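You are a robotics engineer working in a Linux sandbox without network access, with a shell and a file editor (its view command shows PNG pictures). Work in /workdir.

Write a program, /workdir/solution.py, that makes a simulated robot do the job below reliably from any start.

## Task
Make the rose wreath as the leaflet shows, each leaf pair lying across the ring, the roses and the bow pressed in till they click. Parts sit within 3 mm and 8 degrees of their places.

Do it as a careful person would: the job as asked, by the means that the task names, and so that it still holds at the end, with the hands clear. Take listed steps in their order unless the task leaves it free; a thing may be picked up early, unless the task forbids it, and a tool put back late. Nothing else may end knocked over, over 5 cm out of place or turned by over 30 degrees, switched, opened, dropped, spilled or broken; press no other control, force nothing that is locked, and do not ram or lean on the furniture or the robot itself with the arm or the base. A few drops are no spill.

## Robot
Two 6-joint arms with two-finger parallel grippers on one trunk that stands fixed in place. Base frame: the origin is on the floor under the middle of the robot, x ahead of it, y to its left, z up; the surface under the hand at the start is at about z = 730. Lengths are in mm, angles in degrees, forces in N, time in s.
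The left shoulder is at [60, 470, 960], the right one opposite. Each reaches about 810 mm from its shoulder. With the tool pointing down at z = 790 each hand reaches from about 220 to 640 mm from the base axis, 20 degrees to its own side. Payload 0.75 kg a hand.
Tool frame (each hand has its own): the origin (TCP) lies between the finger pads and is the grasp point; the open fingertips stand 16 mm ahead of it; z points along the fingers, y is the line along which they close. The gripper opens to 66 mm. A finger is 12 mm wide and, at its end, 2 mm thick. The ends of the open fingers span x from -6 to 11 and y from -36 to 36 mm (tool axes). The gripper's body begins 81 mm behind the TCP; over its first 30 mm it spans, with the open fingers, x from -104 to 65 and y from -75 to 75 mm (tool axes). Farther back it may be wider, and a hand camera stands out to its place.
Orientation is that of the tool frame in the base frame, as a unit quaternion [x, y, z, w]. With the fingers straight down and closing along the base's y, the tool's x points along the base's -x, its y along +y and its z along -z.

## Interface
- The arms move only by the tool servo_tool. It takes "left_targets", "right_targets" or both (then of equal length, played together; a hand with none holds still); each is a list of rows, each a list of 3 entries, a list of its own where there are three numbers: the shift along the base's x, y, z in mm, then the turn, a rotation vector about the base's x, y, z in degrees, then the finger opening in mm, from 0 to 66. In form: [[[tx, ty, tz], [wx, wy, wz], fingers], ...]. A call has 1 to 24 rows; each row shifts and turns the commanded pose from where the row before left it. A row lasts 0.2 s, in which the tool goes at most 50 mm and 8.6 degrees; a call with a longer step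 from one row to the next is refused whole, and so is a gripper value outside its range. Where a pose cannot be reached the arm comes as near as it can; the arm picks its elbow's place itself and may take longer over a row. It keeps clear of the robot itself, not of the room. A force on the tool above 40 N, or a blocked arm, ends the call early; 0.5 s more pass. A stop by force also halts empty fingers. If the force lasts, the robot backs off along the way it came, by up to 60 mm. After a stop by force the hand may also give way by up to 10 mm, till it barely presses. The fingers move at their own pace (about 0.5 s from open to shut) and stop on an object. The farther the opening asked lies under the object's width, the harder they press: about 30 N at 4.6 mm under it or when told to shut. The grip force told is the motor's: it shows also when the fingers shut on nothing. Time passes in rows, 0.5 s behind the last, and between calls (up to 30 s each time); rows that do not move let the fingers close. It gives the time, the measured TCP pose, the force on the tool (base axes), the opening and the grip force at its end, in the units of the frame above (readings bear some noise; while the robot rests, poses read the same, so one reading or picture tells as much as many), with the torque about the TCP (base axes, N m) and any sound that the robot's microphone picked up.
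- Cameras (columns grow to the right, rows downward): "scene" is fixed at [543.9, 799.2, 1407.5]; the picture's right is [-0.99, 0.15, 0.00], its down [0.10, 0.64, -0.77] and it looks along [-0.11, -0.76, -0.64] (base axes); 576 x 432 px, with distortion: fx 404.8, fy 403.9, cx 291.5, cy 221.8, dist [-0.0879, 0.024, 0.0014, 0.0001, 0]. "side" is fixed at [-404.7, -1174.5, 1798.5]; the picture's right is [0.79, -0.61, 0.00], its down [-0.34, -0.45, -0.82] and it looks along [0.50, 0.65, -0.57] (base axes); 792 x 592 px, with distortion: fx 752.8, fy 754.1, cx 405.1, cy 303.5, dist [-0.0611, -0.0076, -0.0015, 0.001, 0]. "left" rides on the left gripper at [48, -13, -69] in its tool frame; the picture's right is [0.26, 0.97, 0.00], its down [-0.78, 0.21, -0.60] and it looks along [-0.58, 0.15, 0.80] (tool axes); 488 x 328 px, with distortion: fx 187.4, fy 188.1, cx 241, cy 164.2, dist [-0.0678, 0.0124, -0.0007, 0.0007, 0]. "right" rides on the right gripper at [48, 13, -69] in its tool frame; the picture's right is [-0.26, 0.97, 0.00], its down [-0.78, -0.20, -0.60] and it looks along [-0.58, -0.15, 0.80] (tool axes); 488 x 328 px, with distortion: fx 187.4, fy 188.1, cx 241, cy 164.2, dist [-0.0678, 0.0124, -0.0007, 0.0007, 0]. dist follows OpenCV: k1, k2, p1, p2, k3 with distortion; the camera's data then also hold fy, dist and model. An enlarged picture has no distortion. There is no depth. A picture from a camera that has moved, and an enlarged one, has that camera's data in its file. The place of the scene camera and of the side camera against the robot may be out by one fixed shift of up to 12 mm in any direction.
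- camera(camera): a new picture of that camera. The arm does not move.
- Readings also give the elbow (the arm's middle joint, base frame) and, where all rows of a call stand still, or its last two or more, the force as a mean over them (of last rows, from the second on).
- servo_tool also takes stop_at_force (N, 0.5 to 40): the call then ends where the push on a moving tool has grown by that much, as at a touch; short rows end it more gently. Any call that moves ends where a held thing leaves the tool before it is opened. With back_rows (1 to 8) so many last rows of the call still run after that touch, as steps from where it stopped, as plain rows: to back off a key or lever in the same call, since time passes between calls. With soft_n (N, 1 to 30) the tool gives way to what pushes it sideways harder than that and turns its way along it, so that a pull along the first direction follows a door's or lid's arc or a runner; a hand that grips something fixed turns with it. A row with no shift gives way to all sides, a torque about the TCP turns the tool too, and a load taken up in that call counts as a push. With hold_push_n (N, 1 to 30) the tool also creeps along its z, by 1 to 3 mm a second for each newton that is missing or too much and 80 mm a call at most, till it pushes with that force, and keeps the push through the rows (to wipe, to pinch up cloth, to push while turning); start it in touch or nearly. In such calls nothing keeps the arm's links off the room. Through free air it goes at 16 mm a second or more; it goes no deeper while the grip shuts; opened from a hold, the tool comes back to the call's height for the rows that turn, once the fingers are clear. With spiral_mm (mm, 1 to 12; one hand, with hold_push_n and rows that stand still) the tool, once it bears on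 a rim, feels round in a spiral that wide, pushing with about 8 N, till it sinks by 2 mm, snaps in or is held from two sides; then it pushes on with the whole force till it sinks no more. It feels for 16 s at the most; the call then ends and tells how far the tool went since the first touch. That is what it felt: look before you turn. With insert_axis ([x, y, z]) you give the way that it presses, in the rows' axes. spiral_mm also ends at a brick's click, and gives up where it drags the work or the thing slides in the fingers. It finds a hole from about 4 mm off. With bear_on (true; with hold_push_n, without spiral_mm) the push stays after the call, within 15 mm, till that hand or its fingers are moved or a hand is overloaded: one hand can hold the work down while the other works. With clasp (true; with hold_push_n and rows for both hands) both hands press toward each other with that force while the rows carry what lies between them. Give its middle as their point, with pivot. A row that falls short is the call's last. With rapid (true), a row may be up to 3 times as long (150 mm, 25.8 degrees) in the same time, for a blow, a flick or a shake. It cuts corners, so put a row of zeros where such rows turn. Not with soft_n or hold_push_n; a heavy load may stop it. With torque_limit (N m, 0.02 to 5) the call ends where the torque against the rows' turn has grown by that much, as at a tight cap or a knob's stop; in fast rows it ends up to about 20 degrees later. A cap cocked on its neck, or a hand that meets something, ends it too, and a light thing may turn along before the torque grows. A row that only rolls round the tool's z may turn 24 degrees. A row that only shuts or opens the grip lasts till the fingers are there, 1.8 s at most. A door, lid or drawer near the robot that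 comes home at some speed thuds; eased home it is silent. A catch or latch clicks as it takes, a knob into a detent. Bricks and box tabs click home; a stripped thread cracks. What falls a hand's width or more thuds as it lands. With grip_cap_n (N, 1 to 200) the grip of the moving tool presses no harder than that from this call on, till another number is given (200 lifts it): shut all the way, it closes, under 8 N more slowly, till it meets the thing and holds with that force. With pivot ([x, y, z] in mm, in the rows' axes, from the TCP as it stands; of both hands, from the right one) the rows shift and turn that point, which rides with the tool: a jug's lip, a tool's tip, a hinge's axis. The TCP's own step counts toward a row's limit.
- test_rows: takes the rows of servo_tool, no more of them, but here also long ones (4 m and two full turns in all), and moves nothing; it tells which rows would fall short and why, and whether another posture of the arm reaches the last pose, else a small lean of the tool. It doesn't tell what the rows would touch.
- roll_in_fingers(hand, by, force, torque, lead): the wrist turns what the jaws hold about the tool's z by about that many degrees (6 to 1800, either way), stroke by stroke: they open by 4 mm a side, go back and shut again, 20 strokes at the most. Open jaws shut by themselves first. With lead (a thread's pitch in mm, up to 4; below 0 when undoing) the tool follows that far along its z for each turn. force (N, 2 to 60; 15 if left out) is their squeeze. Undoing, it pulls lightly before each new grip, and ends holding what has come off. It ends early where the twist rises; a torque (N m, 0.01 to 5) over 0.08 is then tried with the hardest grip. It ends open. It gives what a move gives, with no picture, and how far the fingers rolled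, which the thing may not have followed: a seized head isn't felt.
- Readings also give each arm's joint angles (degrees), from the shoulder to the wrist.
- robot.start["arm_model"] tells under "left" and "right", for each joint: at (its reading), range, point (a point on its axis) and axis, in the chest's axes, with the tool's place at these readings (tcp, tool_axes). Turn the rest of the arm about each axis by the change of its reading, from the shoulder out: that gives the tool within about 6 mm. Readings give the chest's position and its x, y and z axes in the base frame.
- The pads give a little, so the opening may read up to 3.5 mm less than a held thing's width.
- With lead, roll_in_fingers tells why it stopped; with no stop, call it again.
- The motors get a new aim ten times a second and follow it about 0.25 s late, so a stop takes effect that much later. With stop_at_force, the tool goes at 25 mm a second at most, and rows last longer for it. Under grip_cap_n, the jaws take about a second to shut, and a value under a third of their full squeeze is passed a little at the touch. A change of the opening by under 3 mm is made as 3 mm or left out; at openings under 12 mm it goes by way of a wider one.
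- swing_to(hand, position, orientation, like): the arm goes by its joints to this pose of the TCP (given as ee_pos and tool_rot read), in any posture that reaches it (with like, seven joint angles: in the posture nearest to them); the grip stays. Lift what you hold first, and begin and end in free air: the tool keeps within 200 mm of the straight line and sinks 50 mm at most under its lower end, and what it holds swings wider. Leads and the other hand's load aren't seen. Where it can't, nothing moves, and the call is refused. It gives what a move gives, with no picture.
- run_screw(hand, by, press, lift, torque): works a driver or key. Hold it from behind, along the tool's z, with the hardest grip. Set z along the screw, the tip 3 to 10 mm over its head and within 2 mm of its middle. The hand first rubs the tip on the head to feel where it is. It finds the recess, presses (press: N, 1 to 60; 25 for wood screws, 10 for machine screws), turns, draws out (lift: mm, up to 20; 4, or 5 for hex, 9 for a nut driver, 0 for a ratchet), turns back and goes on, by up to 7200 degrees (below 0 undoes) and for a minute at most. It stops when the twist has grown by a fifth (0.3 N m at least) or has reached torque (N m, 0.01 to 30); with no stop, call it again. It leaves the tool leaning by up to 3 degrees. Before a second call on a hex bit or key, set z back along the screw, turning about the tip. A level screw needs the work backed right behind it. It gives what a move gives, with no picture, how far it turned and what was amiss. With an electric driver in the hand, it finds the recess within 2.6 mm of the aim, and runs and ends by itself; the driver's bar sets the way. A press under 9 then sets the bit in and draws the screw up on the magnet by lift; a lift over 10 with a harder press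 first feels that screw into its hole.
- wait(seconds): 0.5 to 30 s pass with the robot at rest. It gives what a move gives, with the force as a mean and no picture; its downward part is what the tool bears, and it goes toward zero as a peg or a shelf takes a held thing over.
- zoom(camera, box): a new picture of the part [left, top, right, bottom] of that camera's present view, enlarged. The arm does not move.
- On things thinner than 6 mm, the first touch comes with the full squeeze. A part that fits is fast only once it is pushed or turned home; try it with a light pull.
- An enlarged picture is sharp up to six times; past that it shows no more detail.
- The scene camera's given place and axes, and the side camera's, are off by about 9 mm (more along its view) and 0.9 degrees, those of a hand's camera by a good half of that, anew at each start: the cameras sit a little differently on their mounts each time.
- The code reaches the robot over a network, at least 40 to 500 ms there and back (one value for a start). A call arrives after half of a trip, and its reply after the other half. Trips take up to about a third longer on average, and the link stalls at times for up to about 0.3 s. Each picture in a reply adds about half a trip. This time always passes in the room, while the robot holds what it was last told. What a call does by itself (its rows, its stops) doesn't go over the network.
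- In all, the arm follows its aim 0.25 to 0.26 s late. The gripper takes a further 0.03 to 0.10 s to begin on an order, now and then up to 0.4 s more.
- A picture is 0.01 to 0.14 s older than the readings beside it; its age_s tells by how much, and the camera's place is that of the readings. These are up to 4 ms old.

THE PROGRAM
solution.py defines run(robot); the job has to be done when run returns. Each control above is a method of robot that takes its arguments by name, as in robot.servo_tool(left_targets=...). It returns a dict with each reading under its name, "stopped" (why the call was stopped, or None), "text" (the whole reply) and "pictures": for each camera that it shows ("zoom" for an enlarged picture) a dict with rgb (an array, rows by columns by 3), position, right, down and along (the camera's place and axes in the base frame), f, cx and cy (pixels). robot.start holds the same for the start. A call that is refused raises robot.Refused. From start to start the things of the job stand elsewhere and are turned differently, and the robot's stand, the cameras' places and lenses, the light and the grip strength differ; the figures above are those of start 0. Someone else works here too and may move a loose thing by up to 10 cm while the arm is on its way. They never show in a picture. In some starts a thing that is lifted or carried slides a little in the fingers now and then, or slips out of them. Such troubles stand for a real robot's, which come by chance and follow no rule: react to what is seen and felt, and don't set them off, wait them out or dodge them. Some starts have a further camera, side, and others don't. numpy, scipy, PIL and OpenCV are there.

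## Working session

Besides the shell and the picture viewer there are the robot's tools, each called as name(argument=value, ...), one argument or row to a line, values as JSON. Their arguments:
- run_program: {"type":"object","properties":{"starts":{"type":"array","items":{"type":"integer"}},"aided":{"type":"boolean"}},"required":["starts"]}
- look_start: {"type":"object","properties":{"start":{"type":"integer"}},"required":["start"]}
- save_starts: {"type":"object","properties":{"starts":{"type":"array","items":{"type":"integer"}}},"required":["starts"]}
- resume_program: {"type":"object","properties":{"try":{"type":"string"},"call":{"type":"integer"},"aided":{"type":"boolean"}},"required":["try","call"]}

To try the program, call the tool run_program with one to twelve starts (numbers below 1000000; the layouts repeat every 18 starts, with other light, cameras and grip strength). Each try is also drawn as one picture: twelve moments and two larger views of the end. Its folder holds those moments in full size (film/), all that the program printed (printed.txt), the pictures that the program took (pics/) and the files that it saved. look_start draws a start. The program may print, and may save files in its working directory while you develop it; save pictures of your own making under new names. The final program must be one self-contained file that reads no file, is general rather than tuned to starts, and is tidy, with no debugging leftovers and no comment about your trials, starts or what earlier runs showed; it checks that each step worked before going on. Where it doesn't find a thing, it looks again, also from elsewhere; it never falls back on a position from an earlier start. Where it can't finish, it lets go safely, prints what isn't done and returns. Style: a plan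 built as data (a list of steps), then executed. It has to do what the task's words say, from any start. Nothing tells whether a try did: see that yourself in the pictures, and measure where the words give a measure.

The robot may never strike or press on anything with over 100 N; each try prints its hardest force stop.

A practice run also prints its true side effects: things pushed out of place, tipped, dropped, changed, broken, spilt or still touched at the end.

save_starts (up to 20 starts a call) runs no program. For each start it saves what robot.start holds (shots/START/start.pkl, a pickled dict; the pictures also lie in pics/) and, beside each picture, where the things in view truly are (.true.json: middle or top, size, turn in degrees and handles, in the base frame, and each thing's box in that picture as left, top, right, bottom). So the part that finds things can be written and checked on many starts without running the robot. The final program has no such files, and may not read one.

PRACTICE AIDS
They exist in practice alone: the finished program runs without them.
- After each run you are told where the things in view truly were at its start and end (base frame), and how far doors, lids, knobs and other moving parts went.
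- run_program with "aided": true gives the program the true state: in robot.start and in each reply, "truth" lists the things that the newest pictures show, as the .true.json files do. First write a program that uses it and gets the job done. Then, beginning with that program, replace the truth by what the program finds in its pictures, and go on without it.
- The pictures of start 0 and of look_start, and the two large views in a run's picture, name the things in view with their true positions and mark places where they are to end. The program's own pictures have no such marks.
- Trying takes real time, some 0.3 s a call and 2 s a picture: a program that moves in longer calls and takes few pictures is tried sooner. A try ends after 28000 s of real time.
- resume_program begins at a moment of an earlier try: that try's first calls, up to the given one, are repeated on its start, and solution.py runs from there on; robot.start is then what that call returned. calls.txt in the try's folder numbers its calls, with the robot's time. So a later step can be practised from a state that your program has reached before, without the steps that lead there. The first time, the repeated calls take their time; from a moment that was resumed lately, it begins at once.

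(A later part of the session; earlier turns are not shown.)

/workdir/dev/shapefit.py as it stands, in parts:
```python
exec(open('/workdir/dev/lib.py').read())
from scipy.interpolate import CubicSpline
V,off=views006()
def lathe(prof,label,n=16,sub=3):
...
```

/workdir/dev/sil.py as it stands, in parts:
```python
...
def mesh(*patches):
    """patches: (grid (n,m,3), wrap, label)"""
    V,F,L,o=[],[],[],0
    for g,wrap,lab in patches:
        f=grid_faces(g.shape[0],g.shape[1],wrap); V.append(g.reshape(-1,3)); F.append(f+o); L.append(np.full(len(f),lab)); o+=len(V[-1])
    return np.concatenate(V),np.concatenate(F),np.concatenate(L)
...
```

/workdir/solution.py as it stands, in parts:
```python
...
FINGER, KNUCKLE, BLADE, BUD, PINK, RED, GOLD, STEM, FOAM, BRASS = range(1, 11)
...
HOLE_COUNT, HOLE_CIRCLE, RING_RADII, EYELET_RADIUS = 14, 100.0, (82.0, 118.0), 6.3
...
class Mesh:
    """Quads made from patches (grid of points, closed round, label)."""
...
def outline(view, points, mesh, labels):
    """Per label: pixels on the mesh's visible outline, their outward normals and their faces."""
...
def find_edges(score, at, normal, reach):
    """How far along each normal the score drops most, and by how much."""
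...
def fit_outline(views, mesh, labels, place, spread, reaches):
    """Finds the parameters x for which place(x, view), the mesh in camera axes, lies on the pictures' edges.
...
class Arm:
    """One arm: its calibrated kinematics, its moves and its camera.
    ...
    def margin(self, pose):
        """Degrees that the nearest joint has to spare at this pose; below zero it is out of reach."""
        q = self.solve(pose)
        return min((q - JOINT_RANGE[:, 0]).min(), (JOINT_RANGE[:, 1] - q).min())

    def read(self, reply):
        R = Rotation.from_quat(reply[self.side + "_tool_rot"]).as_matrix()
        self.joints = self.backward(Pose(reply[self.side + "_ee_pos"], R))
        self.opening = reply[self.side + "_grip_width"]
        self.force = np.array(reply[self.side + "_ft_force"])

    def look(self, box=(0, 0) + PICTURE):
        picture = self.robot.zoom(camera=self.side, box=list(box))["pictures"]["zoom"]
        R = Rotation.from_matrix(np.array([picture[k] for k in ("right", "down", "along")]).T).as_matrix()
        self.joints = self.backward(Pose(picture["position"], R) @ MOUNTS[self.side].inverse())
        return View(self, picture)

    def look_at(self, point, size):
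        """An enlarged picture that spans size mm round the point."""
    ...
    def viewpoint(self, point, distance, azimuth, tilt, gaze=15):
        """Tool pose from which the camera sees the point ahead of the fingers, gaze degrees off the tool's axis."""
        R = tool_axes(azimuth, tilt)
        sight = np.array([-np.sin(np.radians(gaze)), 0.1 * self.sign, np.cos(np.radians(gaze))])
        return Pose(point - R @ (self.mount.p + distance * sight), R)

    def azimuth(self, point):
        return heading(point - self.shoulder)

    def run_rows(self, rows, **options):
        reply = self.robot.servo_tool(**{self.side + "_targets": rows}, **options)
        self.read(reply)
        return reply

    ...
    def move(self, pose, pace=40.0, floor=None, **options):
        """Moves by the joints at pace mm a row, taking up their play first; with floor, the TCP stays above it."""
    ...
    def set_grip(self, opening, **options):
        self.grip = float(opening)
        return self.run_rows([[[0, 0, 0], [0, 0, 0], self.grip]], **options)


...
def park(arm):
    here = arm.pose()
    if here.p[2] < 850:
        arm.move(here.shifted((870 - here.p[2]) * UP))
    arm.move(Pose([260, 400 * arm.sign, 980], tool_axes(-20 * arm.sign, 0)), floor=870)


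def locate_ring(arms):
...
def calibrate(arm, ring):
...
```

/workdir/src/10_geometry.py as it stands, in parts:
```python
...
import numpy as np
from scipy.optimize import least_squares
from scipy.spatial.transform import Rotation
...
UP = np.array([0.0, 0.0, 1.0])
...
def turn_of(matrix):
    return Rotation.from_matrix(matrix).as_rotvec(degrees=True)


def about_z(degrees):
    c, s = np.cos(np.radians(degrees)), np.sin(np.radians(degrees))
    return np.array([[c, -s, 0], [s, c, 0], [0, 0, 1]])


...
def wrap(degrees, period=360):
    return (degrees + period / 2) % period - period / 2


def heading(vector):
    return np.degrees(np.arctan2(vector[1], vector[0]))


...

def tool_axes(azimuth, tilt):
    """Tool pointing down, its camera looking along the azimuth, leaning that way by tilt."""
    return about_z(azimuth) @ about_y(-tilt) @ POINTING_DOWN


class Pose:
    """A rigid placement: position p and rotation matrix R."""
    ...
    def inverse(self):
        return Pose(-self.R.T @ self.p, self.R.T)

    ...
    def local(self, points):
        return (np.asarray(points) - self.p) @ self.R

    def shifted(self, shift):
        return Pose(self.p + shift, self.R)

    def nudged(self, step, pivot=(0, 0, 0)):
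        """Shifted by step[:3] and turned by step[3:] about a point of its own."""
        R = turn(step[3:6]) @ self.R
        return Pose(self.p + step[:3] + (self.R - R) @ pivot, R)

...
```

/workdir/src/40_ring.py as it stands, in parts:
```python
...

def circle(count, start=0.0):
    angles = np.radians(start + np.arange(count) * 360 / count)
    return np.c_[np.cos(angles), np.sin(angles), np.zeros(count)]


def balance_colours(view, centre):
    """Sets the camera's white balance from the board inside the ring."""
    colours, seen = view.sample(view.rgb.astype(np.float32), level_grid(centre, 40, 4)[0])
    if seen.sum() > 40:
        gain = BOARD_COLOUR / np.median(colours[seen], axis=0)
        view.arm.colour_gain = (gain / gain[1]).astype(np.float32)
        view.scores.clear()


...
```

View /workdir/tmp/rose.png

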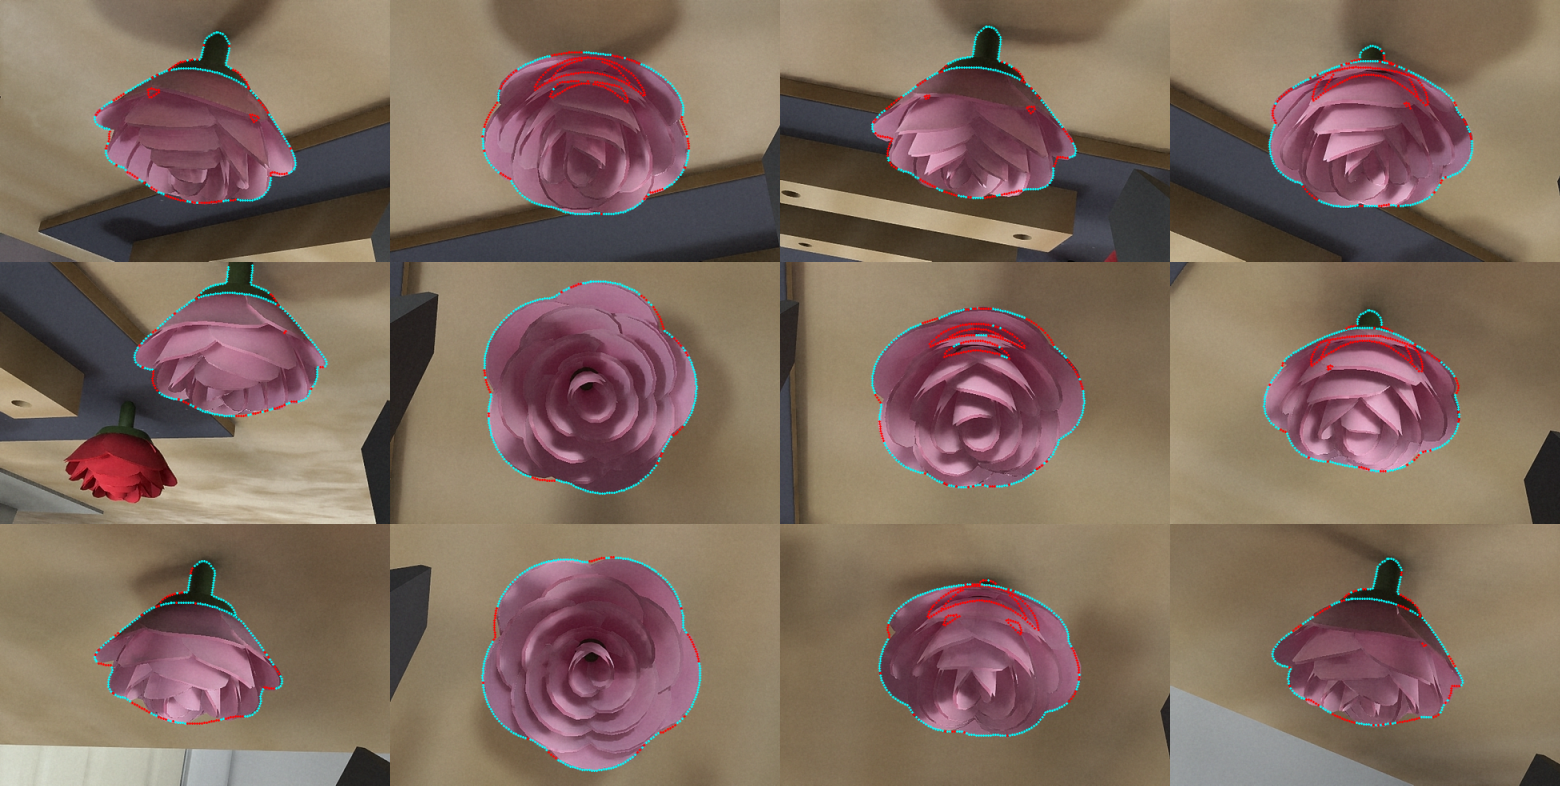

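View /workdir/tmp/bow.png

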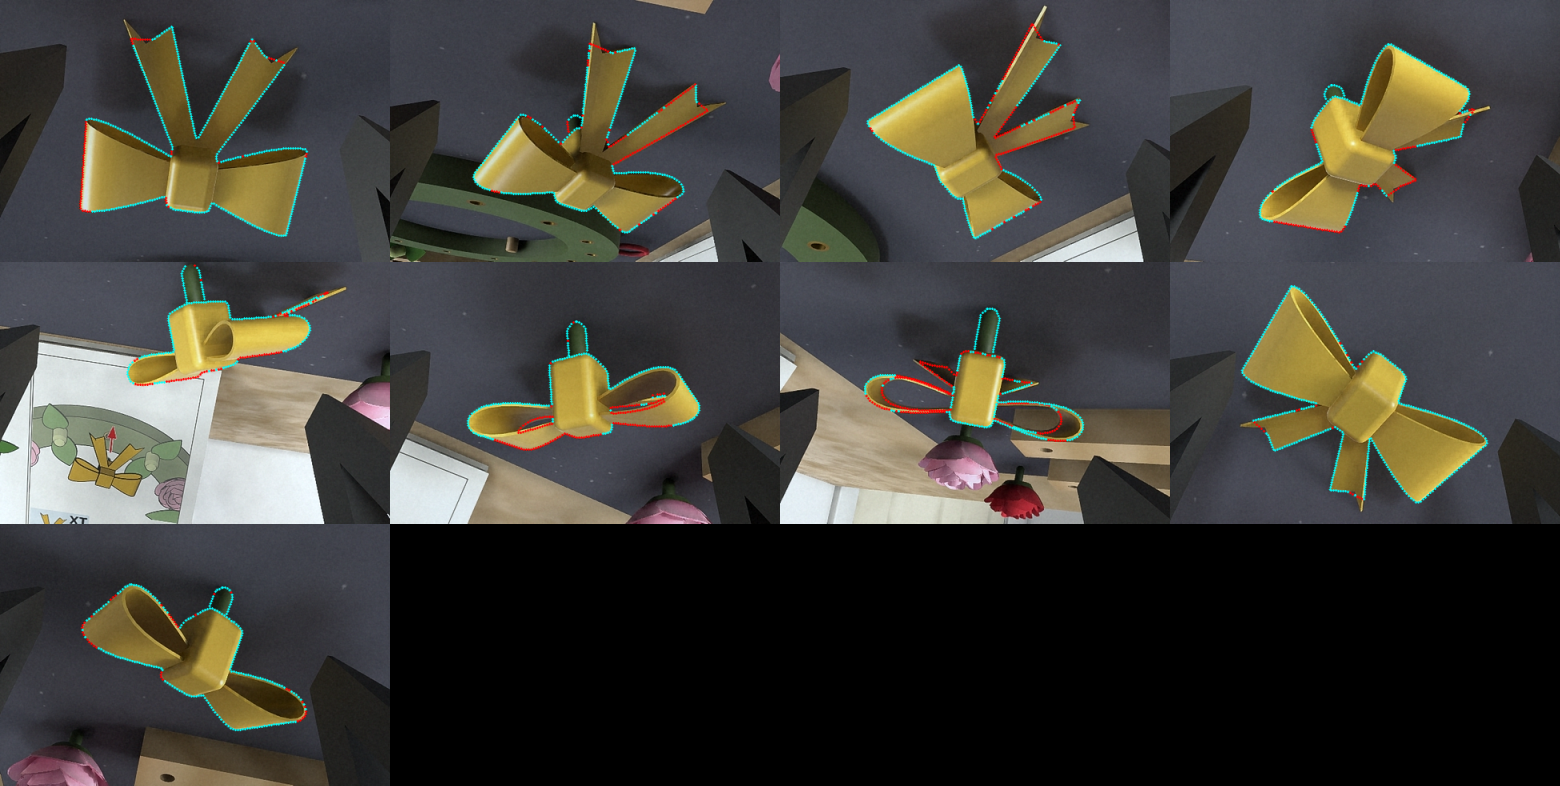

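```bash
cd /workdir && python - <<'EOF'
s=open('src/40_ring.py').read()
c=s[s.index('def circle'):s.index('def balance_colours')]
open('src/40_ring.py','w').write(s.replace(c,''))
s=open('src/10_geometry.py').read()
s=s.replace('def tool_axes',c+'def tool_axes').replace('from scipy.optimize','from scipy.interpolate import CubicSpline\nfrom scipy.optimize')
open('src/10_geometry.py','w').write(s)
EOF
cat > src/25_parts.py <<'EOF'
# ---------------------------------------------------------------- the parts' shapes
# A part's origin is the tip of its stem, z runs up the stem, x along the blades or the bow's loops.

def lathe(profile, label, count=20):
    profile = np.array(profile, float)
    return circle(count) * profile[:, 0, None, None] + profile[:, 1, None, None] * UP, True, label


def stem_patch():
    return lathe([(0, 0), (1.45, 0), (2.9, 2), (2.9, 5), (2.9, 8), (2.9, 11), (2.9, 13.3)], STEM, 12)


def leaf_mesh():
    t = np.linspace(0, 1, 15)
    half_width = CubicSpline(np.array([0, 1, 2, 4, 6, 8, 10, 12]) / 12, [4, 7.4, 9.6, 11.45, 10.9, 8.6, 4.95, 0])(t)
    y = half_width[:, None] * [-1, -0.5, 0, 0.5, 1, 1, 0.5, 0, -0.5, -1]
    z = CubicSpline([0, 0.5, 1], [15.4, 19.75, 20.6])(t)[:, None] + 0.01 * y * y + 0.08 * np.abs(y) - np.repeat([0, 0.85], 5)
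    blade = np.stack([4 + 36 * t[:, None] + 0 * y, y, z], -1)
    bud = [(2.9, 13.2), (6.5, 13.2), (6.5, 16), (6.55, 19), (6.55, 22), (6.55, 25), (6.55, 27), (6.05, 29), (5.3, 30.9),
           (3, 32.8), (0, 33)]
    return Mesh(stem_patch(), lathe(bud, BUD), (blade, True, BLADE), (blade * [-1, -1, 1], True, BLADE))


def rose_mesh(label):
    def whorl(radius, height, notch, dip, foot, bulge, phase):
        off_middle = (wrap(np.arange(40) * 9.0, 72) / 36) ** 2
        t = np.linspace(0, 1, 5)[:, None] ** 0.7
        r = foot + (radius - notch * off_middle - foot) * (t + bulge * t * (1 - t))
        z = 17.6 + (height - dip * off_middle - 17.6) * t
        return circle(40, phase) * r[..., None] + z[..., None] * UP, True, label

    return Mesh(stem_patch(), lathe([(2.9, 13), (6, 13), (9.5, 13), (11.1, 17.6)], STEM),
                lathe([(0, 17.7), (6, 17.7), (13, 17.6)], label),
                whorl(22.7, 30.2, 2.4, 3.05, 13.05, 0.11, 0), whorl(18.8, 34.5, 1.25, 2.65, 9.05, 0.36, 33),
                lathe([(16, 35), (12, 37), (8.3, 38.9), (4, 38.9), (0, 38.9)], label))


def bow_mesh():
    square = circle(24) / ((np.abs(circle(24)) ** 8).sum(1) ** 0.125)[:, None]
    knot = np.array([square * [6.9 - inset, 8.7 - inset * (1.26 if inset > 3 else 1), 0] + z * UP for z, inset in (
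        (13.6, 4), (13.6, 1.5), (14.05, 0.45), (15.1, 0), (19, 0), (24, 0), (29, 0), (33.4, 0), (34.45, 0.45),
        (34.9, 1.5), (34.9, 4), (34.9, 6.9))])
    t, across = np.linspace(0, np.pi, 23)[:, None], np.linspace(-1, 1, 5)
    out = np.abs(np.sin(t))
    loop = np.stack([4 + 28.4 * out + 0 * across, across * (4.35 + 9.65 * out),
                     29.6 + 8.05 * np.cos(t) * (0.26 + out ** 1.27) + 0 * across], -1)
    t = np.linspace(0, 1, 10)[:, None] * [0.97, 0.93, 0.88, 0.98, 1.1]
    tail = np.stack([across * (3.5 + 2.85 * t), -37 * t, 25.6 - 8.2 * t + t * (1 - t)], -1) @ about_z(25.2).T + [1.9, -6, 0]
    return Mesh(stem_patch(), (knot, True, GOLD), *[(grid * [side, 1, 1], False, GOLD) for grid in (loop, tail) for side in (1, -1)])


class Kind:
    """A kind of part: its shape, its colours and how it is held."""

    def __init__(self, name, mesh, colours, symmetry, middle):
        self.name, self.mesh, self.colours, self.symmetry = name, mesh, colours, symmetry
        self.middle = middle * UP


LEAF = Kind("leaf pair", leaf_mesh(), (BLADE, BUD), 180, 21)
PINK_ROSE = Kind("pink rose", rose_mesh(PINK), (PINK,), 72, 28)
RED_ROSE = Kind("red rose", rose_mesh(RED), (RED,), 72, 28)
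BOW = Kind("bow", bow_mesh(), (GOLD,), 360, 27)


def refine_pose(kind, pose, views, shift, swing, spin, reaches=(24, 16, 10, 6, 4, 3), rides=False):
    """Fits a part's pose to pictures. shift (mm), swing and spin (degrees) tell how far off the guess may be.

    With rides, the pose is in the tool's frame. Gives the pose and the share of the outline found.
    """
    def moved(x):
        return pose.nudged(np.r_[x[:3], pose.R @ x[3:]], kind.middle)

    def place(x, view):
        return (view.arm.mount if rides else view.camera).local(moved(x).place(kind.mesh.vertices))

    spread = np.r_[np.broadcast_to(shift, 3), swing, swing, spin]
    x, _, found = fit_outline(views, kind.mesh, kind.colours + (STEM,), place, spread, reaches)
    return moved(x), found


EOF
cat > dev/xlib.py <<'EOF'
import pickle
np.set_printoptions(suppress=True,linewidth=200,precision=1)
KINDS={'leaf pair':LEAF,'pink rose':PINK_ROSE,'red rose':RED_ROSE,'ribbon bow':BOW}
class Spy:
    def __init__(s,robot): s.r=robot; s.start=robot.start; s.n=0; s.truth=robot.start.get('truth'); s.last=None; s.Refused=robot.Refused
    def __getattr__(s,k):
        def f(**kw):
            r=getattr(s.r,k)(**kw); s.n+=1
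            if r.get('truth'): s.truth=r['truth']
            if k=='servo_tool':
                s.last=r
                extra=[l for l in r['text'].split('\n') if not l.startswith(('left','right','chest','time_s','truth'))]
                if extra or r['stopped']: print('   #',s.n,'stopped:',r['stopped'],'|',' / '.join(extra)[:400])
            return r
        return f
def overlay(v,pts,mesh,labels):
    im=np.ascontiguousarray(v.rgb[...,::-1]).copy()
    for lab,at,n,f in outline(v,pts,mesh,labels):
        gap,drop=find_edges(v,lab,at,n,3)
        for a,g,d in zip(at,gap,drop): cv2.circle(im,tuple(np.round(a*16).astype(int)),14,(255,255,0) if d>.3 and abs(g)<1.5 else (0,0,255),-1,cv2.LINE_AA,4)
    return im
def shot(name,v,kind,pose,rides=False):
    pts=(v.arm.mount if rides else v.camera).local(pose.place(kind.mesh.vertices))
    cv2.imwrite('o%03d_%s.png'%(v.arm.robot.n,name),overlay(v,pts,kind.mesh,kind.colours+(STEM,)))
def setup(robot):
    robot=Spy(robot); arms=[Arm(robot,'right'),Arm(robot,'left')]
    for a in arms[::-1]: park(a)
    ring=locate_ring(arms)
    for a in arms: calibrate(a,ring)
    t=[t for t in robot.start['truth'] if t['name']=='wreath project board'][0]
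    off=ring.p-[t['centre'][0]+5,t['centre'][1],752]
    return robot,arms,ring,off
def truth_near(robot,off,p):
    t=min((t for t in robot.truth if t['name'] in KINDS),key=lambda t:np.linalg.norm(np.array(t['centre'])+off-p))
    return t
def tstr(robot,off,p):
    t=truth_near(robot,off,p); return 'TRUE c %s yaw %s tilt %s'%(np.array(t['centre'])+off,t['yaw'],t['tilt'])
def upright(robot,off,xy):
    t=min((t for t in robot.start['truth'] if t['name'] in KINDS),key=lambda t:np.linalg.norm(np.array(t['centre'][:2])-xy)); k=KINDS[t['name']]
    return k,Pose(np.r_[t['centre'][:2],t['foot_top_z'][0]]+off,about_z(t['yaw']))
def settle(arm,pose,tol=1.0,tries=4,pace=8):
    for i in range(tries):
        arm.move(pose,pace=pace); arm.look((200,100,260,140)); e=arm.pose().p-pose.p
        if np.linalg.norm(e)<tol: break
    print('   settle',i+1,e)
def measure(arm,kind,pose,tag,off):
    vs=[]
    for sw,t in ((-30,10),(30,30)):
        arm.move(arm.viewpoint(pose.place(kind.middle),150,arm.azimuth(pose.p)+sw,t),floor=850); vs.append(arm.look_at(pose.place(kind.middle),95))
    best=max((refine_pose(kind,pose@Pose(R=about_z(a)),vs,4,3,15) for a in ((0,24,48) if kind.symmetry==72 else (0,))),key=lambda r:r[1])
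    print(tag,'pose',best[0].p,'tilt %.1f yaw %.1f found %.2f'%(best[0].tilt,heading(best[0].R[:,0]),best[1]),tstr(arm.robot,off,best[0].p)); shot(tag,vs[1],kind,best[0])
    return best[0]
def inhand(arm,kind,held,tag,off):
    v=arm.look_at((arm.pose()@held).place(kind.middle),95)
    new,found=refine_pose(kind,held,[v],3,10,10,rides=True); W=arm.pose()@new
    print(tag,'#',arm.robot.n,'held',new.p,'turn',turn_of(new.R@held.R.T),'found %.2f'%found,'g',arm.opening,'| world tip',W.p,'tilt %.1f yaw %.1f'%(W.tilt,heading(W.R[:,0])),tstr(arm.robot,off,W.p)); shot(tag,v,kind,new,True)
    return new
def grasp(arm,kind,pose,az,tilt,height,opening,off,back=0,**kw):
    R=tool_axes(az,tilt); G=Pose(pose.place(height*UP)-R@[2.5,0,16-back],R)
    arm.grip=opening; arm.move(G.shifted(60*UP),floor=850); settle(arm,G.shifted(25*UP),2); settle(arm,G,1.5,3)
    held=inhand(arm,kind,arm.pose().inverse()@pose,'open',off)
    r=arm.set_grip(0,**kw); print('   width',arm.opening,'force',r[arm.side+'_gripper_force'])
    held=inhand(arm,kind,held,'shut',off)
    arm.move(arm.pose().shifted(45*UP),pace=10)
    return inhand(arm,kind,held,'lifted',off)
EOF
cat > dev/x2.py <<'EOF'
def run(robot):
    robot,(R,L),ring,off=setup(robot); holes=ring.place(HOLE_CIRCLE*circle(14))
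    print('calls',robot.n)
    for xy,k,phi,height,back in (((473,-225),10,0,22,0),((535,-225),8,45,20,0)):
        arm=R; kind,pose=upright(robot,off,xy); pose=measure(arm,kind,pose,'leaf',off)
        held=grasp(arm,kind,pose,90-phi,0,height,30,off,back)
        goals=[Pose(holes[k],about_z(k*360/14+a)) for a in (0,180)]; goal=max(goals,key=lambda g:arm.margin(g@held.inverse()))
        T=goal@held.inverse(); arm.move(T.shifted(50*UP),floor=850); held=inhand(arm,kind,held,'over',off); T=goal@held.inverse()
        settle(arm,T.shifted(14*UP),2); settle(arm,T.shifted(4*UP),1,pace=3); held=inhand(arm,kind,held,'near',off); print('   hole',holes[k],'F',arm.force)
        for i in range(4):
            arm.move(T.shifted((-1-5*i)*UP),pace=3); held=inhand(arm,kind,held,'down',off); print('   F',arm.force)
            if (arm.pose()@held).p[2]<741: break
        arm.set_grip(30); arm.move(arm.pose().shifted(50*UP),pace=10)
        measure(arm,kind,goal.shifted(-13*UP),'placed',off); arm.grip=66
    park(R); arm=L
    for xy,k,height,back in (((364,275),5,24,0),((364,355),3,20,0)):
        kind,pose=upright(robot,off,xy); pose=measure(arm,kind,pose,'rose',off)
        held=grasp(arm,kind,pose,arm.azimuth(pose.p),0,height,62,off,back)
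        W=arm.pose()@held; goal=Pose(holes[k],about_z(heading(W.R[:,0])+arm.azimuth(holes[k])-arm.azimuth(pose.p)))
        T=goal@held.inverse(); arm.move(T.shifted(50*UP),floor=850); held=inhand(arm,kind,held,'over',off); T=goal@held.inverse()
        settle(arm,T.shifted(14*UP),2); settle(arm,T.shifted(4*UP),1,pace=3); held=inhand(arm,kind,held,'near',off); print('   hole',holes[k],'F',arm.force)
        arm.run_rows([[[0,0,0],[0,0,0],0]]*3,hold_push_n=20,spiral_mm=5,insert_axis=[0,0,-1]); held=inhand(arm,kind,held,'pushed',off); print('   F',arm.force)
        arm.set_grip(62); arm.move(arm.pose().shifted(50*UP),pace=10)
        measure(arm,kind,goal.shifted(-13*UP),'placed',off); arm.grip=66
    park(L); print('\n'*3+'.'*1900)
EOF
cat src/*.py dev/xlib.py dev/x2.py > solution.py
```

```text
(no output)
```

run_program(
  starts=[0],
  aided=true,
)

```text
start 0: the program ran to its end; ended at 406 s after 264 calls; force stops 0; side effects: none; picture: runs/011_start0/film.png
truly, at the start (base frame, mm): leaf pair middle [381.0, -189.0, 745.0], turned 33.0 degrees; leaf pair middle [593.0, -223.0, 752.0], turned 122.0 degrees; leaf pair middle [473.0, -225.0, 755.0], turned -90.0 degrees; leaf pair middle [535.0, -225.0, 755.0], turned -90.0 degrees; leaf pair middle [378.0, -376.0, 752.0], turned 96.0 degrees; leaf pair middle [496.0, -418.0, 746.0], turned -13.0 degrees; leaf pair middle [548.0, -360.0, 752.0], turned 12.0 degrees; ribbon bow middle [541.0, 198.0, 747.0], turned 152.0 degrees; pink rose middle [364.0, 355.0, 759.0], turned -90.0 degrees; red rose middle [578.0, 372.0, 756.0], turned -16.0 degrees; pink rose middle [499.0, 444.0, 750.0], turned -116.0 degrees; pink rose middle [364.0, 275.0, 759.0], turned -90.0 degrees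; red rose middle [401.0, 448.0, 750.0], turned 36.0 degrees; pink rose middle [578.0, 276.0, 756.0], turned 130.0 degrees; wreath ring middle [483.0, 0.0, 744.0], turned -90.0 degrees; wreath project board middle [464.0, 0.0, 741.0], turned -90.0 degrees
truly, at the end (base frame, mm): leaf pair middle [376.0, -194.0, 745.0], turned 33.0 degrees; leaf pair middle [587.0, -229.0, 752.0], turned 122.0 degrees; leaf pair middle [455.0, -108.0, 761.0], turned -118.0 degrees; leaf pair middle [386.0, -40.0, 758.0], turned 48.0 degrees; leaf pair middle [372.0, -382.0, 752.0], turned 96.0 degrees; leaf pair middle [496.0, -418.0, 746.0], turned -13.0 degrees; leaf pair middle [542.0, -366.0, 752.0], turned 12.0 degrees; ribbon bow middle [536.0, 193.0, 747.0], turned 152.0 degrees; pink rose middle [553.0, 127.0, 748.0], turned -163.0 degrees; red rose middle [573.0, 366.0, 756.0], turned -16.0 degrees; pink rose middle [499.0, 444.0, 750.0], turned -116.0 degrees; pink rose middle [408.0, 88.0, 764.0], turned -84.0 degrees; red rose middle [401.0, 448.0, 750.0], turned 36.0 degrees; pink rose middle [574.0, 270.0, 756.0], turned 130.0 degrees; wreath ring middle [478.0, -8.0, 744.0], turned -89.0 degrees; wreath project board middle [458.0, -6.0, 741.0], turned -90.0 degrees
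t 26
   settle 4 [-256.2  212.7  -36.2]
   settle 4 [ 39.2 -47.4 103. ]
near # 254 held [ -4.2 -16.2  34. ] turn [ 3.5  1.7 -0.3] found 0.50 g 23.3 | world tip [541.3  55.4 869.4] tilt 33.9 yaw -96.7 TRUE c [524.5  58.5 887. ] yaw -95.0 tilt 48
   hole [481.8 108.  752. ] F [ 4.2 -5.3 -1.2]
pushed # 256 held [ -2.3 -19.9  28.9] turn [5.1 0.6 5.7] found 0.48 g 20.4 | world tip [532.1  53.  817. ] tilt 27.5 yaw -101.1 TRUE c [517.5  55.5 836. ] yaw -105.0 tilt 33
   F [ 3.8 -5.7 -1.3]
placed pose [481.8 108.  739. ] tilt 0.0 yaw -88.5 found 0.00 TRUE c [543.5 137.5 748. ] yaw -163.0 tilt 56



.........................................................................................................................................................................................................................................................................................................................................................................................................................................................................................................................................................................................................................................................................................................................................................................................................................................................................................................................................................................................................................................................................................................................................................................................................................................................................................................................................................................................................................................................................................................................................................................................................................................................................................................................................................................................................................................................................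...................................................................................................
```

```bash
cd /workdir && cat $(ls -d runs/* | tail -1)/printed.txt | cut -c1-420 | grep -v '^\.\.\.' | tail -n +10
```

```text
   settle 1 [-0.   1.3  1.3]
   settle 1 [-1.1  0.4  0.2]
open # 74 held [ 2.7 -0.4 38. ] turn [-1.3  0.4  0.4] found 0.87 g 30.0 | world tip [ 462.9 -214.6  738.3] tilt 0.3 yaw -90.0 TRUE c [ 463.5 -214.5  755. ] yaw -90.0 tilt 0
   width 6.0 force 30.0
shut # 76 held [ 0.  13.6 30.2] turn [-46.1  -9.9  -3.6] found 0.65 g 6.0 | world tip [ 448.8 -212.3  746. ] tilt 47.4 yaw -90.6 TRUE c [ 463.5 -214.5  756. ] yaw -90.0 tilt 0
lifted # 78 held [ 0.5 15.2 26.3] turn [-1.5 -3.2 -2.5] found 0.81 g 6.0 | world tip [ 448.2 -212.7  794.6] tilt 49.6 yaw -88.6 TRUE c [ 464.5 -214.5  800. ] yaw -90.0 tilt 0
over # 80 held [ 1.  16.  22.9] turn [ 0.4 -1.3 -0.3] found 0.80 g 6.0 | world tip [430.8 -79.3 803.2] tilt 1.9 yaw -99.1 TRUE c [440.5 -83.5 817. ] yaw -111.0 tilt 48
   settle 1 [-0.9 -1.3 -1.1]
   settle 1 [-0.   0.1 -0.4]
near # 85 held [ 1.3 16.3 21. ] turn [-1.2 -4.5 -1.2] found 0.82 g 6.0 | world tip [435.7 -86.3 756.5] tilt 2.8 yaw -99.4 TRUE c [446.5 -91.5 769. ] yaw -116.0 tilt 49
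   hole [437.3 -87.  752. ] F [-1.7 -4.3  1.2]
down # 87 held [ 1.6 16.2 20.4] turn [-0.6 -4.4 -0.5] found 0.77 g 6.0 | world tip [435.6 -84.7 752. ] tilt 5.8 yaw -95.2 TRUE c [446.5 -89.5 764. ] yaw -115.0 tilt 49
   F [-0.8  0.3  0.9]
down # 89 held [ 1.7 16.3 19.8] turn [-0.5 -0.2 -0.1] found 0.77 g 6.0 | world tip [436.2 -85.7 751.2] tilt 5.5 yaw -95.2 TRUE c [447.5 -90.5 763. ] yaw -115.0 tilt 50
   F [-2.2 -2.   2.7]
down # 91 held [ 2.7 16.4 19.5] turn [ 1.1 -0.9 -2.8] found 0.76 g 6.0 | world tip [436.8 -84.7 750.5] tilt 4.3 yaw -92.5 TRUE c [448.5 -89.5 762. ] yaw -116.0 tilt 51
   F [-1.7 -0.3  7.3]
down # 93 held [ 4.4 16.  18.5] turn [ 2.5 -5.1 -6.1] found 0.71 g 6.4 | world tip [436.3 -83.3 748.4] tilt 2.5 yaw -83.9 TRUE c [449.5 -87.5 761. ] yaw -118.0 tilt 59
   F [-1.  -1.3 14. ]
placed pose [435.4 -88.2 743.8] tilt 12.0 yaw -113.5 found 0.25 TRUE c [440.5 -94.5 761. ] yaw -121.0 tilt 65
leaf pose [ 520.1 -221.   738.2] tilt 1.2 yaw -90.2 found 0.87 TRUE c [ 519.5 -220.5  755. ] yaw -90.0 tilt 0
   settle 1 [-1.3  0.3  0.9]
   settle 2 [-0.5 -0.1  0.3]
open # 111 held [ 2.3  0.1 36.3] turn [-0.2  0.3 -0.1] found 0.92 g 30.0 | world tip [ 519.3 -221.   738.2] tilt 0.9 yaw -90.1 TRUE c [ 519.5 -220.5  755. ] yaw -90.0 tilt 0
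   width 6.9 force 29.3
shut # 113 held [-2.1 -3.  35. ] turn [  3.4 -12.    6.6] found 0.32 g 6.9 | world tip [ 525.  -221.2  739.3] tilt 13.2 yaw -96.5 TRUE c [ 519.5 -220.5  756. ] yaw -91.0 tilt 0
lifted # 115 held [-1.6 -2.4 34.8] turn [-2.2  1.9 -0.1] found 0.32 g 6.2 | world tip [ 525.6 -220.2  782.9] tilt 10.4 yaw -96.7 TRUE c [ 520.5 -219.5  799. ] yaw -91.0 tilt 0
over # 117 held [-1.9 -1.6 35.1] turn [-0.2 -3.  -2.2] found 0.35 g 6.2 | world tip [368.3 -34.4 803.1] tilt 3.3 yaw 27.5 TRUE c [369.5 -36.5 819. ] yaw 32.0 tilt 12
   settle 2 [-0.9  0.7 -0.6]
   settle 4 [1.2 1.5 0.9]
near # 130 held [-2.2 -0.5 34.8] turn [-3.2 -2.5 -2. ] found 0.34 g 6.2 | world tip [369.9 -32.2 757.2] tilt 4.3 yaw 26.6 TRUE c [370.5 -34.5 773. ] yaw 30.0 tilt 14
   hole [369.4 -32.9 752. ] F [-0.7 -0.4 -2.9]
down # 132 held [-2.3  0.1 34.5] turn [-2.3 -1.  -0.8] found 0.34 g 6.2 | world tip [366.9 -33.5 752.6] tilt 6.8 yaw 27.1 TRUE c [368.5 -34.5 768. ] yaw 30.0 tilt 14
   F [1.2 1.5 3.5]
down # 134 held [-0.6 10.7 32.6] turn [-30.8   6.2  -8.4] found 0.70 g 6.2 | world tip [366.8 -42.7 755.2] tilt 37.9 yaw 20.6 TRUE c [369.5 -33.5 768. ] yaw 31.0 tilt 14
   F [-5.3 -5.7  9.8]
down # 136 held [ 1.1 11.  32.8] turn [-1.9 -1.1 -3.7] found 0.67 g 6.5 | world tip [369.9 -41.1 754.6] tilt 39.7 yaw 23.1 TRUE c [370.5 -32.5 768. ] yaw 30.0 tilt 15
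   F [-3.  -2.1 19.3]
down # 138 held [-0.8  7.9 34.4] turn [11.9 -3.4  1.2] found 0.77 g 7.2 | world tip [371.1 -37.2 751. ] tilt 27.3 yaw 28.9 TRUE c [372.5 -31.5 768. ] yaw 33.0 tilt 13
   F [-5.  -4.5 28.7]
placed pose [373.1 -24.6 742.8] tilt 1.3 yaw 28.2 found 0.14 TRUE c [376.5 -26.5 758. ] yaw 47.0 tilt 90
rose pose [350.5 279.9 738.6] tilt 0.7 yaw -86.9 found 0.87 TRUE c [350.5 279.5 759. ] yaw -90.0 tilt 0
   settle 2 [-0.1  1.   0.3]
   settle 1 [-0.1 -0.1 -0.7]
open # 158 held [ 2.5  0.4 39.2] turn [ 0.4  0.6 -0.3] found 0.86 g 62.0 | world tip [350.2 280.2 738.7] tilt 0.2 yaw -86.5 TRUE c [350.5 279.5 759. ] yaw -90.0 tilt 0
   width 24.3 force 28.0
shut # 160 held [ -3.8 -10.6  40.9] turn [22.6 -3.5 -9.2] found 0.46 g 24.3 | world tip [348.1 266.3 736.4] tilt 22.8 yaw -74.9 TRUE c [349.5 278.5 759. ] yaw -91.0 tilt 4
lifted # 162 held [ -6.5 -15.3  38.4] turn [12.8 -8.1  3.1] found 0.53 g 24.2 | world tip [348.3 261.  786.4] tilt 37.2 yaw -76.2 TRUE c [349.5 278.5 806. ] yaw -92.0 tilt 4
over # 164 held [ -6.8 -14.9  39.1] turn [-0.4  0.2  0.1] found 0.54 g 24.2 | world tip [397.3  92.7 791.1] tilt 0.6 yaw -91.8 TRUE c [395.5  95.5 818. ] yaw -98.0 tilt 42
   settle 2 [-1.1  1.  -0.7]
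   settle 4 [-0.9  0.4 -1. ]
near # 177 held [ -6.8 -16.1  38.1] turn [ 2.3 -2.3  2.4] found 0.54 g 24.2 | world tip [395.2  88.  755. ] tilt 2.9 yaw -94.2 TRUE c [393.5  92.5 782. ] yaw -98.0 tilt 41
   hole [397.2  88.7 752. ] F [-2.7  4.7  1.3]
   # 178 stopped: stopped in row 3 (left hand): it sank and bears again, or is held from two sides; the commanded pose is now the measured one | the left tool went since the first touch: [0.6, 0.0, -9.8] / stopped in row 3 (left hand): it sank and bears again, or is held from two sides; the commanded pose is now the measured one
pushed # 179 held [-11.2 -17.2  31. ] turn [  5.6 -23.5   7.7] found 0.44 g 19.0 | world tip [398.1  80.3 735.3] tilt 18.6 yaw -114.9 TRUE c [396.5  91.5 765. ] yaw -81.0 tilt 74
   F [-1.3  2.7  0.5]
placed pose [393.6  90.3 741.4] tilt 6.8 yaw -83.7 found 0.26 TRUE c [398.5  98.5 764. ] yaw -84.0 tilt 57
rose pose [350.9 360.8 737.9] tilt 1.1 yaw -86.7 found 0.84 TRUE c [350.5 359.5 759. ] yaw -90.0 tilt 0
   settle 3 [-1.5 -1.  -0.6]
   settle 1 [ 0.7  1.2 -0.1]
open # 199 held [ 2.9 -1.7 35.4] turn [1.1 0.3 0.8] found 0.85 g 62.0 | world tip [350.4 360.3 738.4] tilt 0.3 yaw -87.5 TRUE c [350.5 359.5 759. ] yaw -90.0 tilt 0
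   width 24.8 force 27.5
shut # 201 held [ -1.1 -11.5  36.3] turn [17.5 -1.9 -8.5] found 0.42 g 24.8 | world tip [350.3 349.4 737.3] tilt 17.7 yaw -77.8 TRUE c [350.5 359.5 759. ] yaw -90.0 tilt 3
lifted # 203 held [ -4.1 -13.2  37.3] turn [11.8 -0.2 -6.8] found 0.56 g 24.2 | world tip [351.4 348.1 784.6] tilt 29.4 yaw -68.5 TRUE c [348.5 360.5 808. ] yaw -90.0 tilt 3
over # 205 held [ -4.9 -14.2  36.8] turn [ 4.2 -1.3  0.3] found 0.57 g 24.2 | world tip [474.2 117.1 799. ] tilt 4.7 yaw -88.2 TRUE c [471.5 119.5 825. ] yaw -105.0 tilt 26
   settle 4 [-256.2  212.7  -36.2]
   settle 4 [ 39.2 -47.4 103. ]
near # 254 held [ -4.2 -16.2  34. ] turn [ 3.5  1.7 -0.3] found 0.50 g 23.3 | world tip [541.3  55.4 869.4] tilt 33.9 yaw -96.7 TRUE c [524.5  58.5 887. ] yaw -95.0 tilt 48
   hole [481.8 108.  752. ] F [ 4.2 -5.3 -1.2]
pushed # 256 held [ -2.3 -19.9  28.9] turn [5.1 0.6 5.7] found 0.48 g 20.4 | world tip [532.1  53.  817. ] tilt 27.5 yaw -101.1 TRUE c [517.5  55.5 836. ] yaw -105.0 tilt 33
   F [ 3.8 -5.7 -1.3]
placed pose [481.8 108.  739. ] tilt 0.0 yaw -88.5 found 0.00 TRUE c [543.5 137.5 748. ] yaw -163.0 tilt 56
```

```bash
cd /workdir; ls; ls src dev; wc -l src/*.py dev/*.py; ls runs/011_start0 | head -80
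```

```text
dev
pics
runs
shots
solution.py
src
start0
summ.py
tmp
dev:
calfit.py
fingerfit.py
kin.py
leaffit.py
lib.py
mont.py
ringfit.py
shapefit.py
sil.py
t.py
x1.py
x2.py
xbase.py
xid.py
xlib.py
xmove.py

src:
10_geometry.py
15_kit.py
20_silhouette.py
25_parts.py
30_arm.py
40_ring.py
50_setup.py
   89 src/10_geometry.py
   37 src/15_kit.py
  109 src/20_silhouette.py
   81 src/25_parts.py
  214 src/30_arm.py
  119 src/40_ring.py
   59 src/50_setup.py
   45 dev/calfit.py
   51 dev/fingerfit.py
   13 dev/kin.py
   39 dev/leaffit.py
   30 dev/lib.py
   17 dev/mont.py
   64 dev/ringfit.py
   63 dev/shapefit.py
   78 dev/sil.py
   10 dev/t.py
   15 dev/x1.py
   25 dev/x2.py
   34 dev/xbase.py
   34 dev/xid.py
   65 dev/xlib.py
   22 dev/xmove.py
 1313 total
calls.txt
film
film.png
o068_leaf.png
o074_open.png
o076_shut.png
o078_lifted.png
o080_over.png
o085_near.png
o087_down.png
o089_down.png
o091_down.png
o093_down.png
o099_placed.png
o103_leaf.png
o111_open.png
o113_shut.png
o115_lifted.png
o117_over.png
o130_near.png
o132_down.png
o134_down.png
o136_down.png
o138_down.png
o144_placed.png
o150_rose.png
o158_open.png
o160_shut.png
o162_lifted.png
o164_over.png
o177_near.png
o179_pushed.png
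o185_placed.png
o189_rose.png
o199_open.png
o201_shut.png
o203_lifted.png
o205_over.png
o254_near.png
o256_pushed.png
o262_placed.png
pics
printed.txt
solution.py
```

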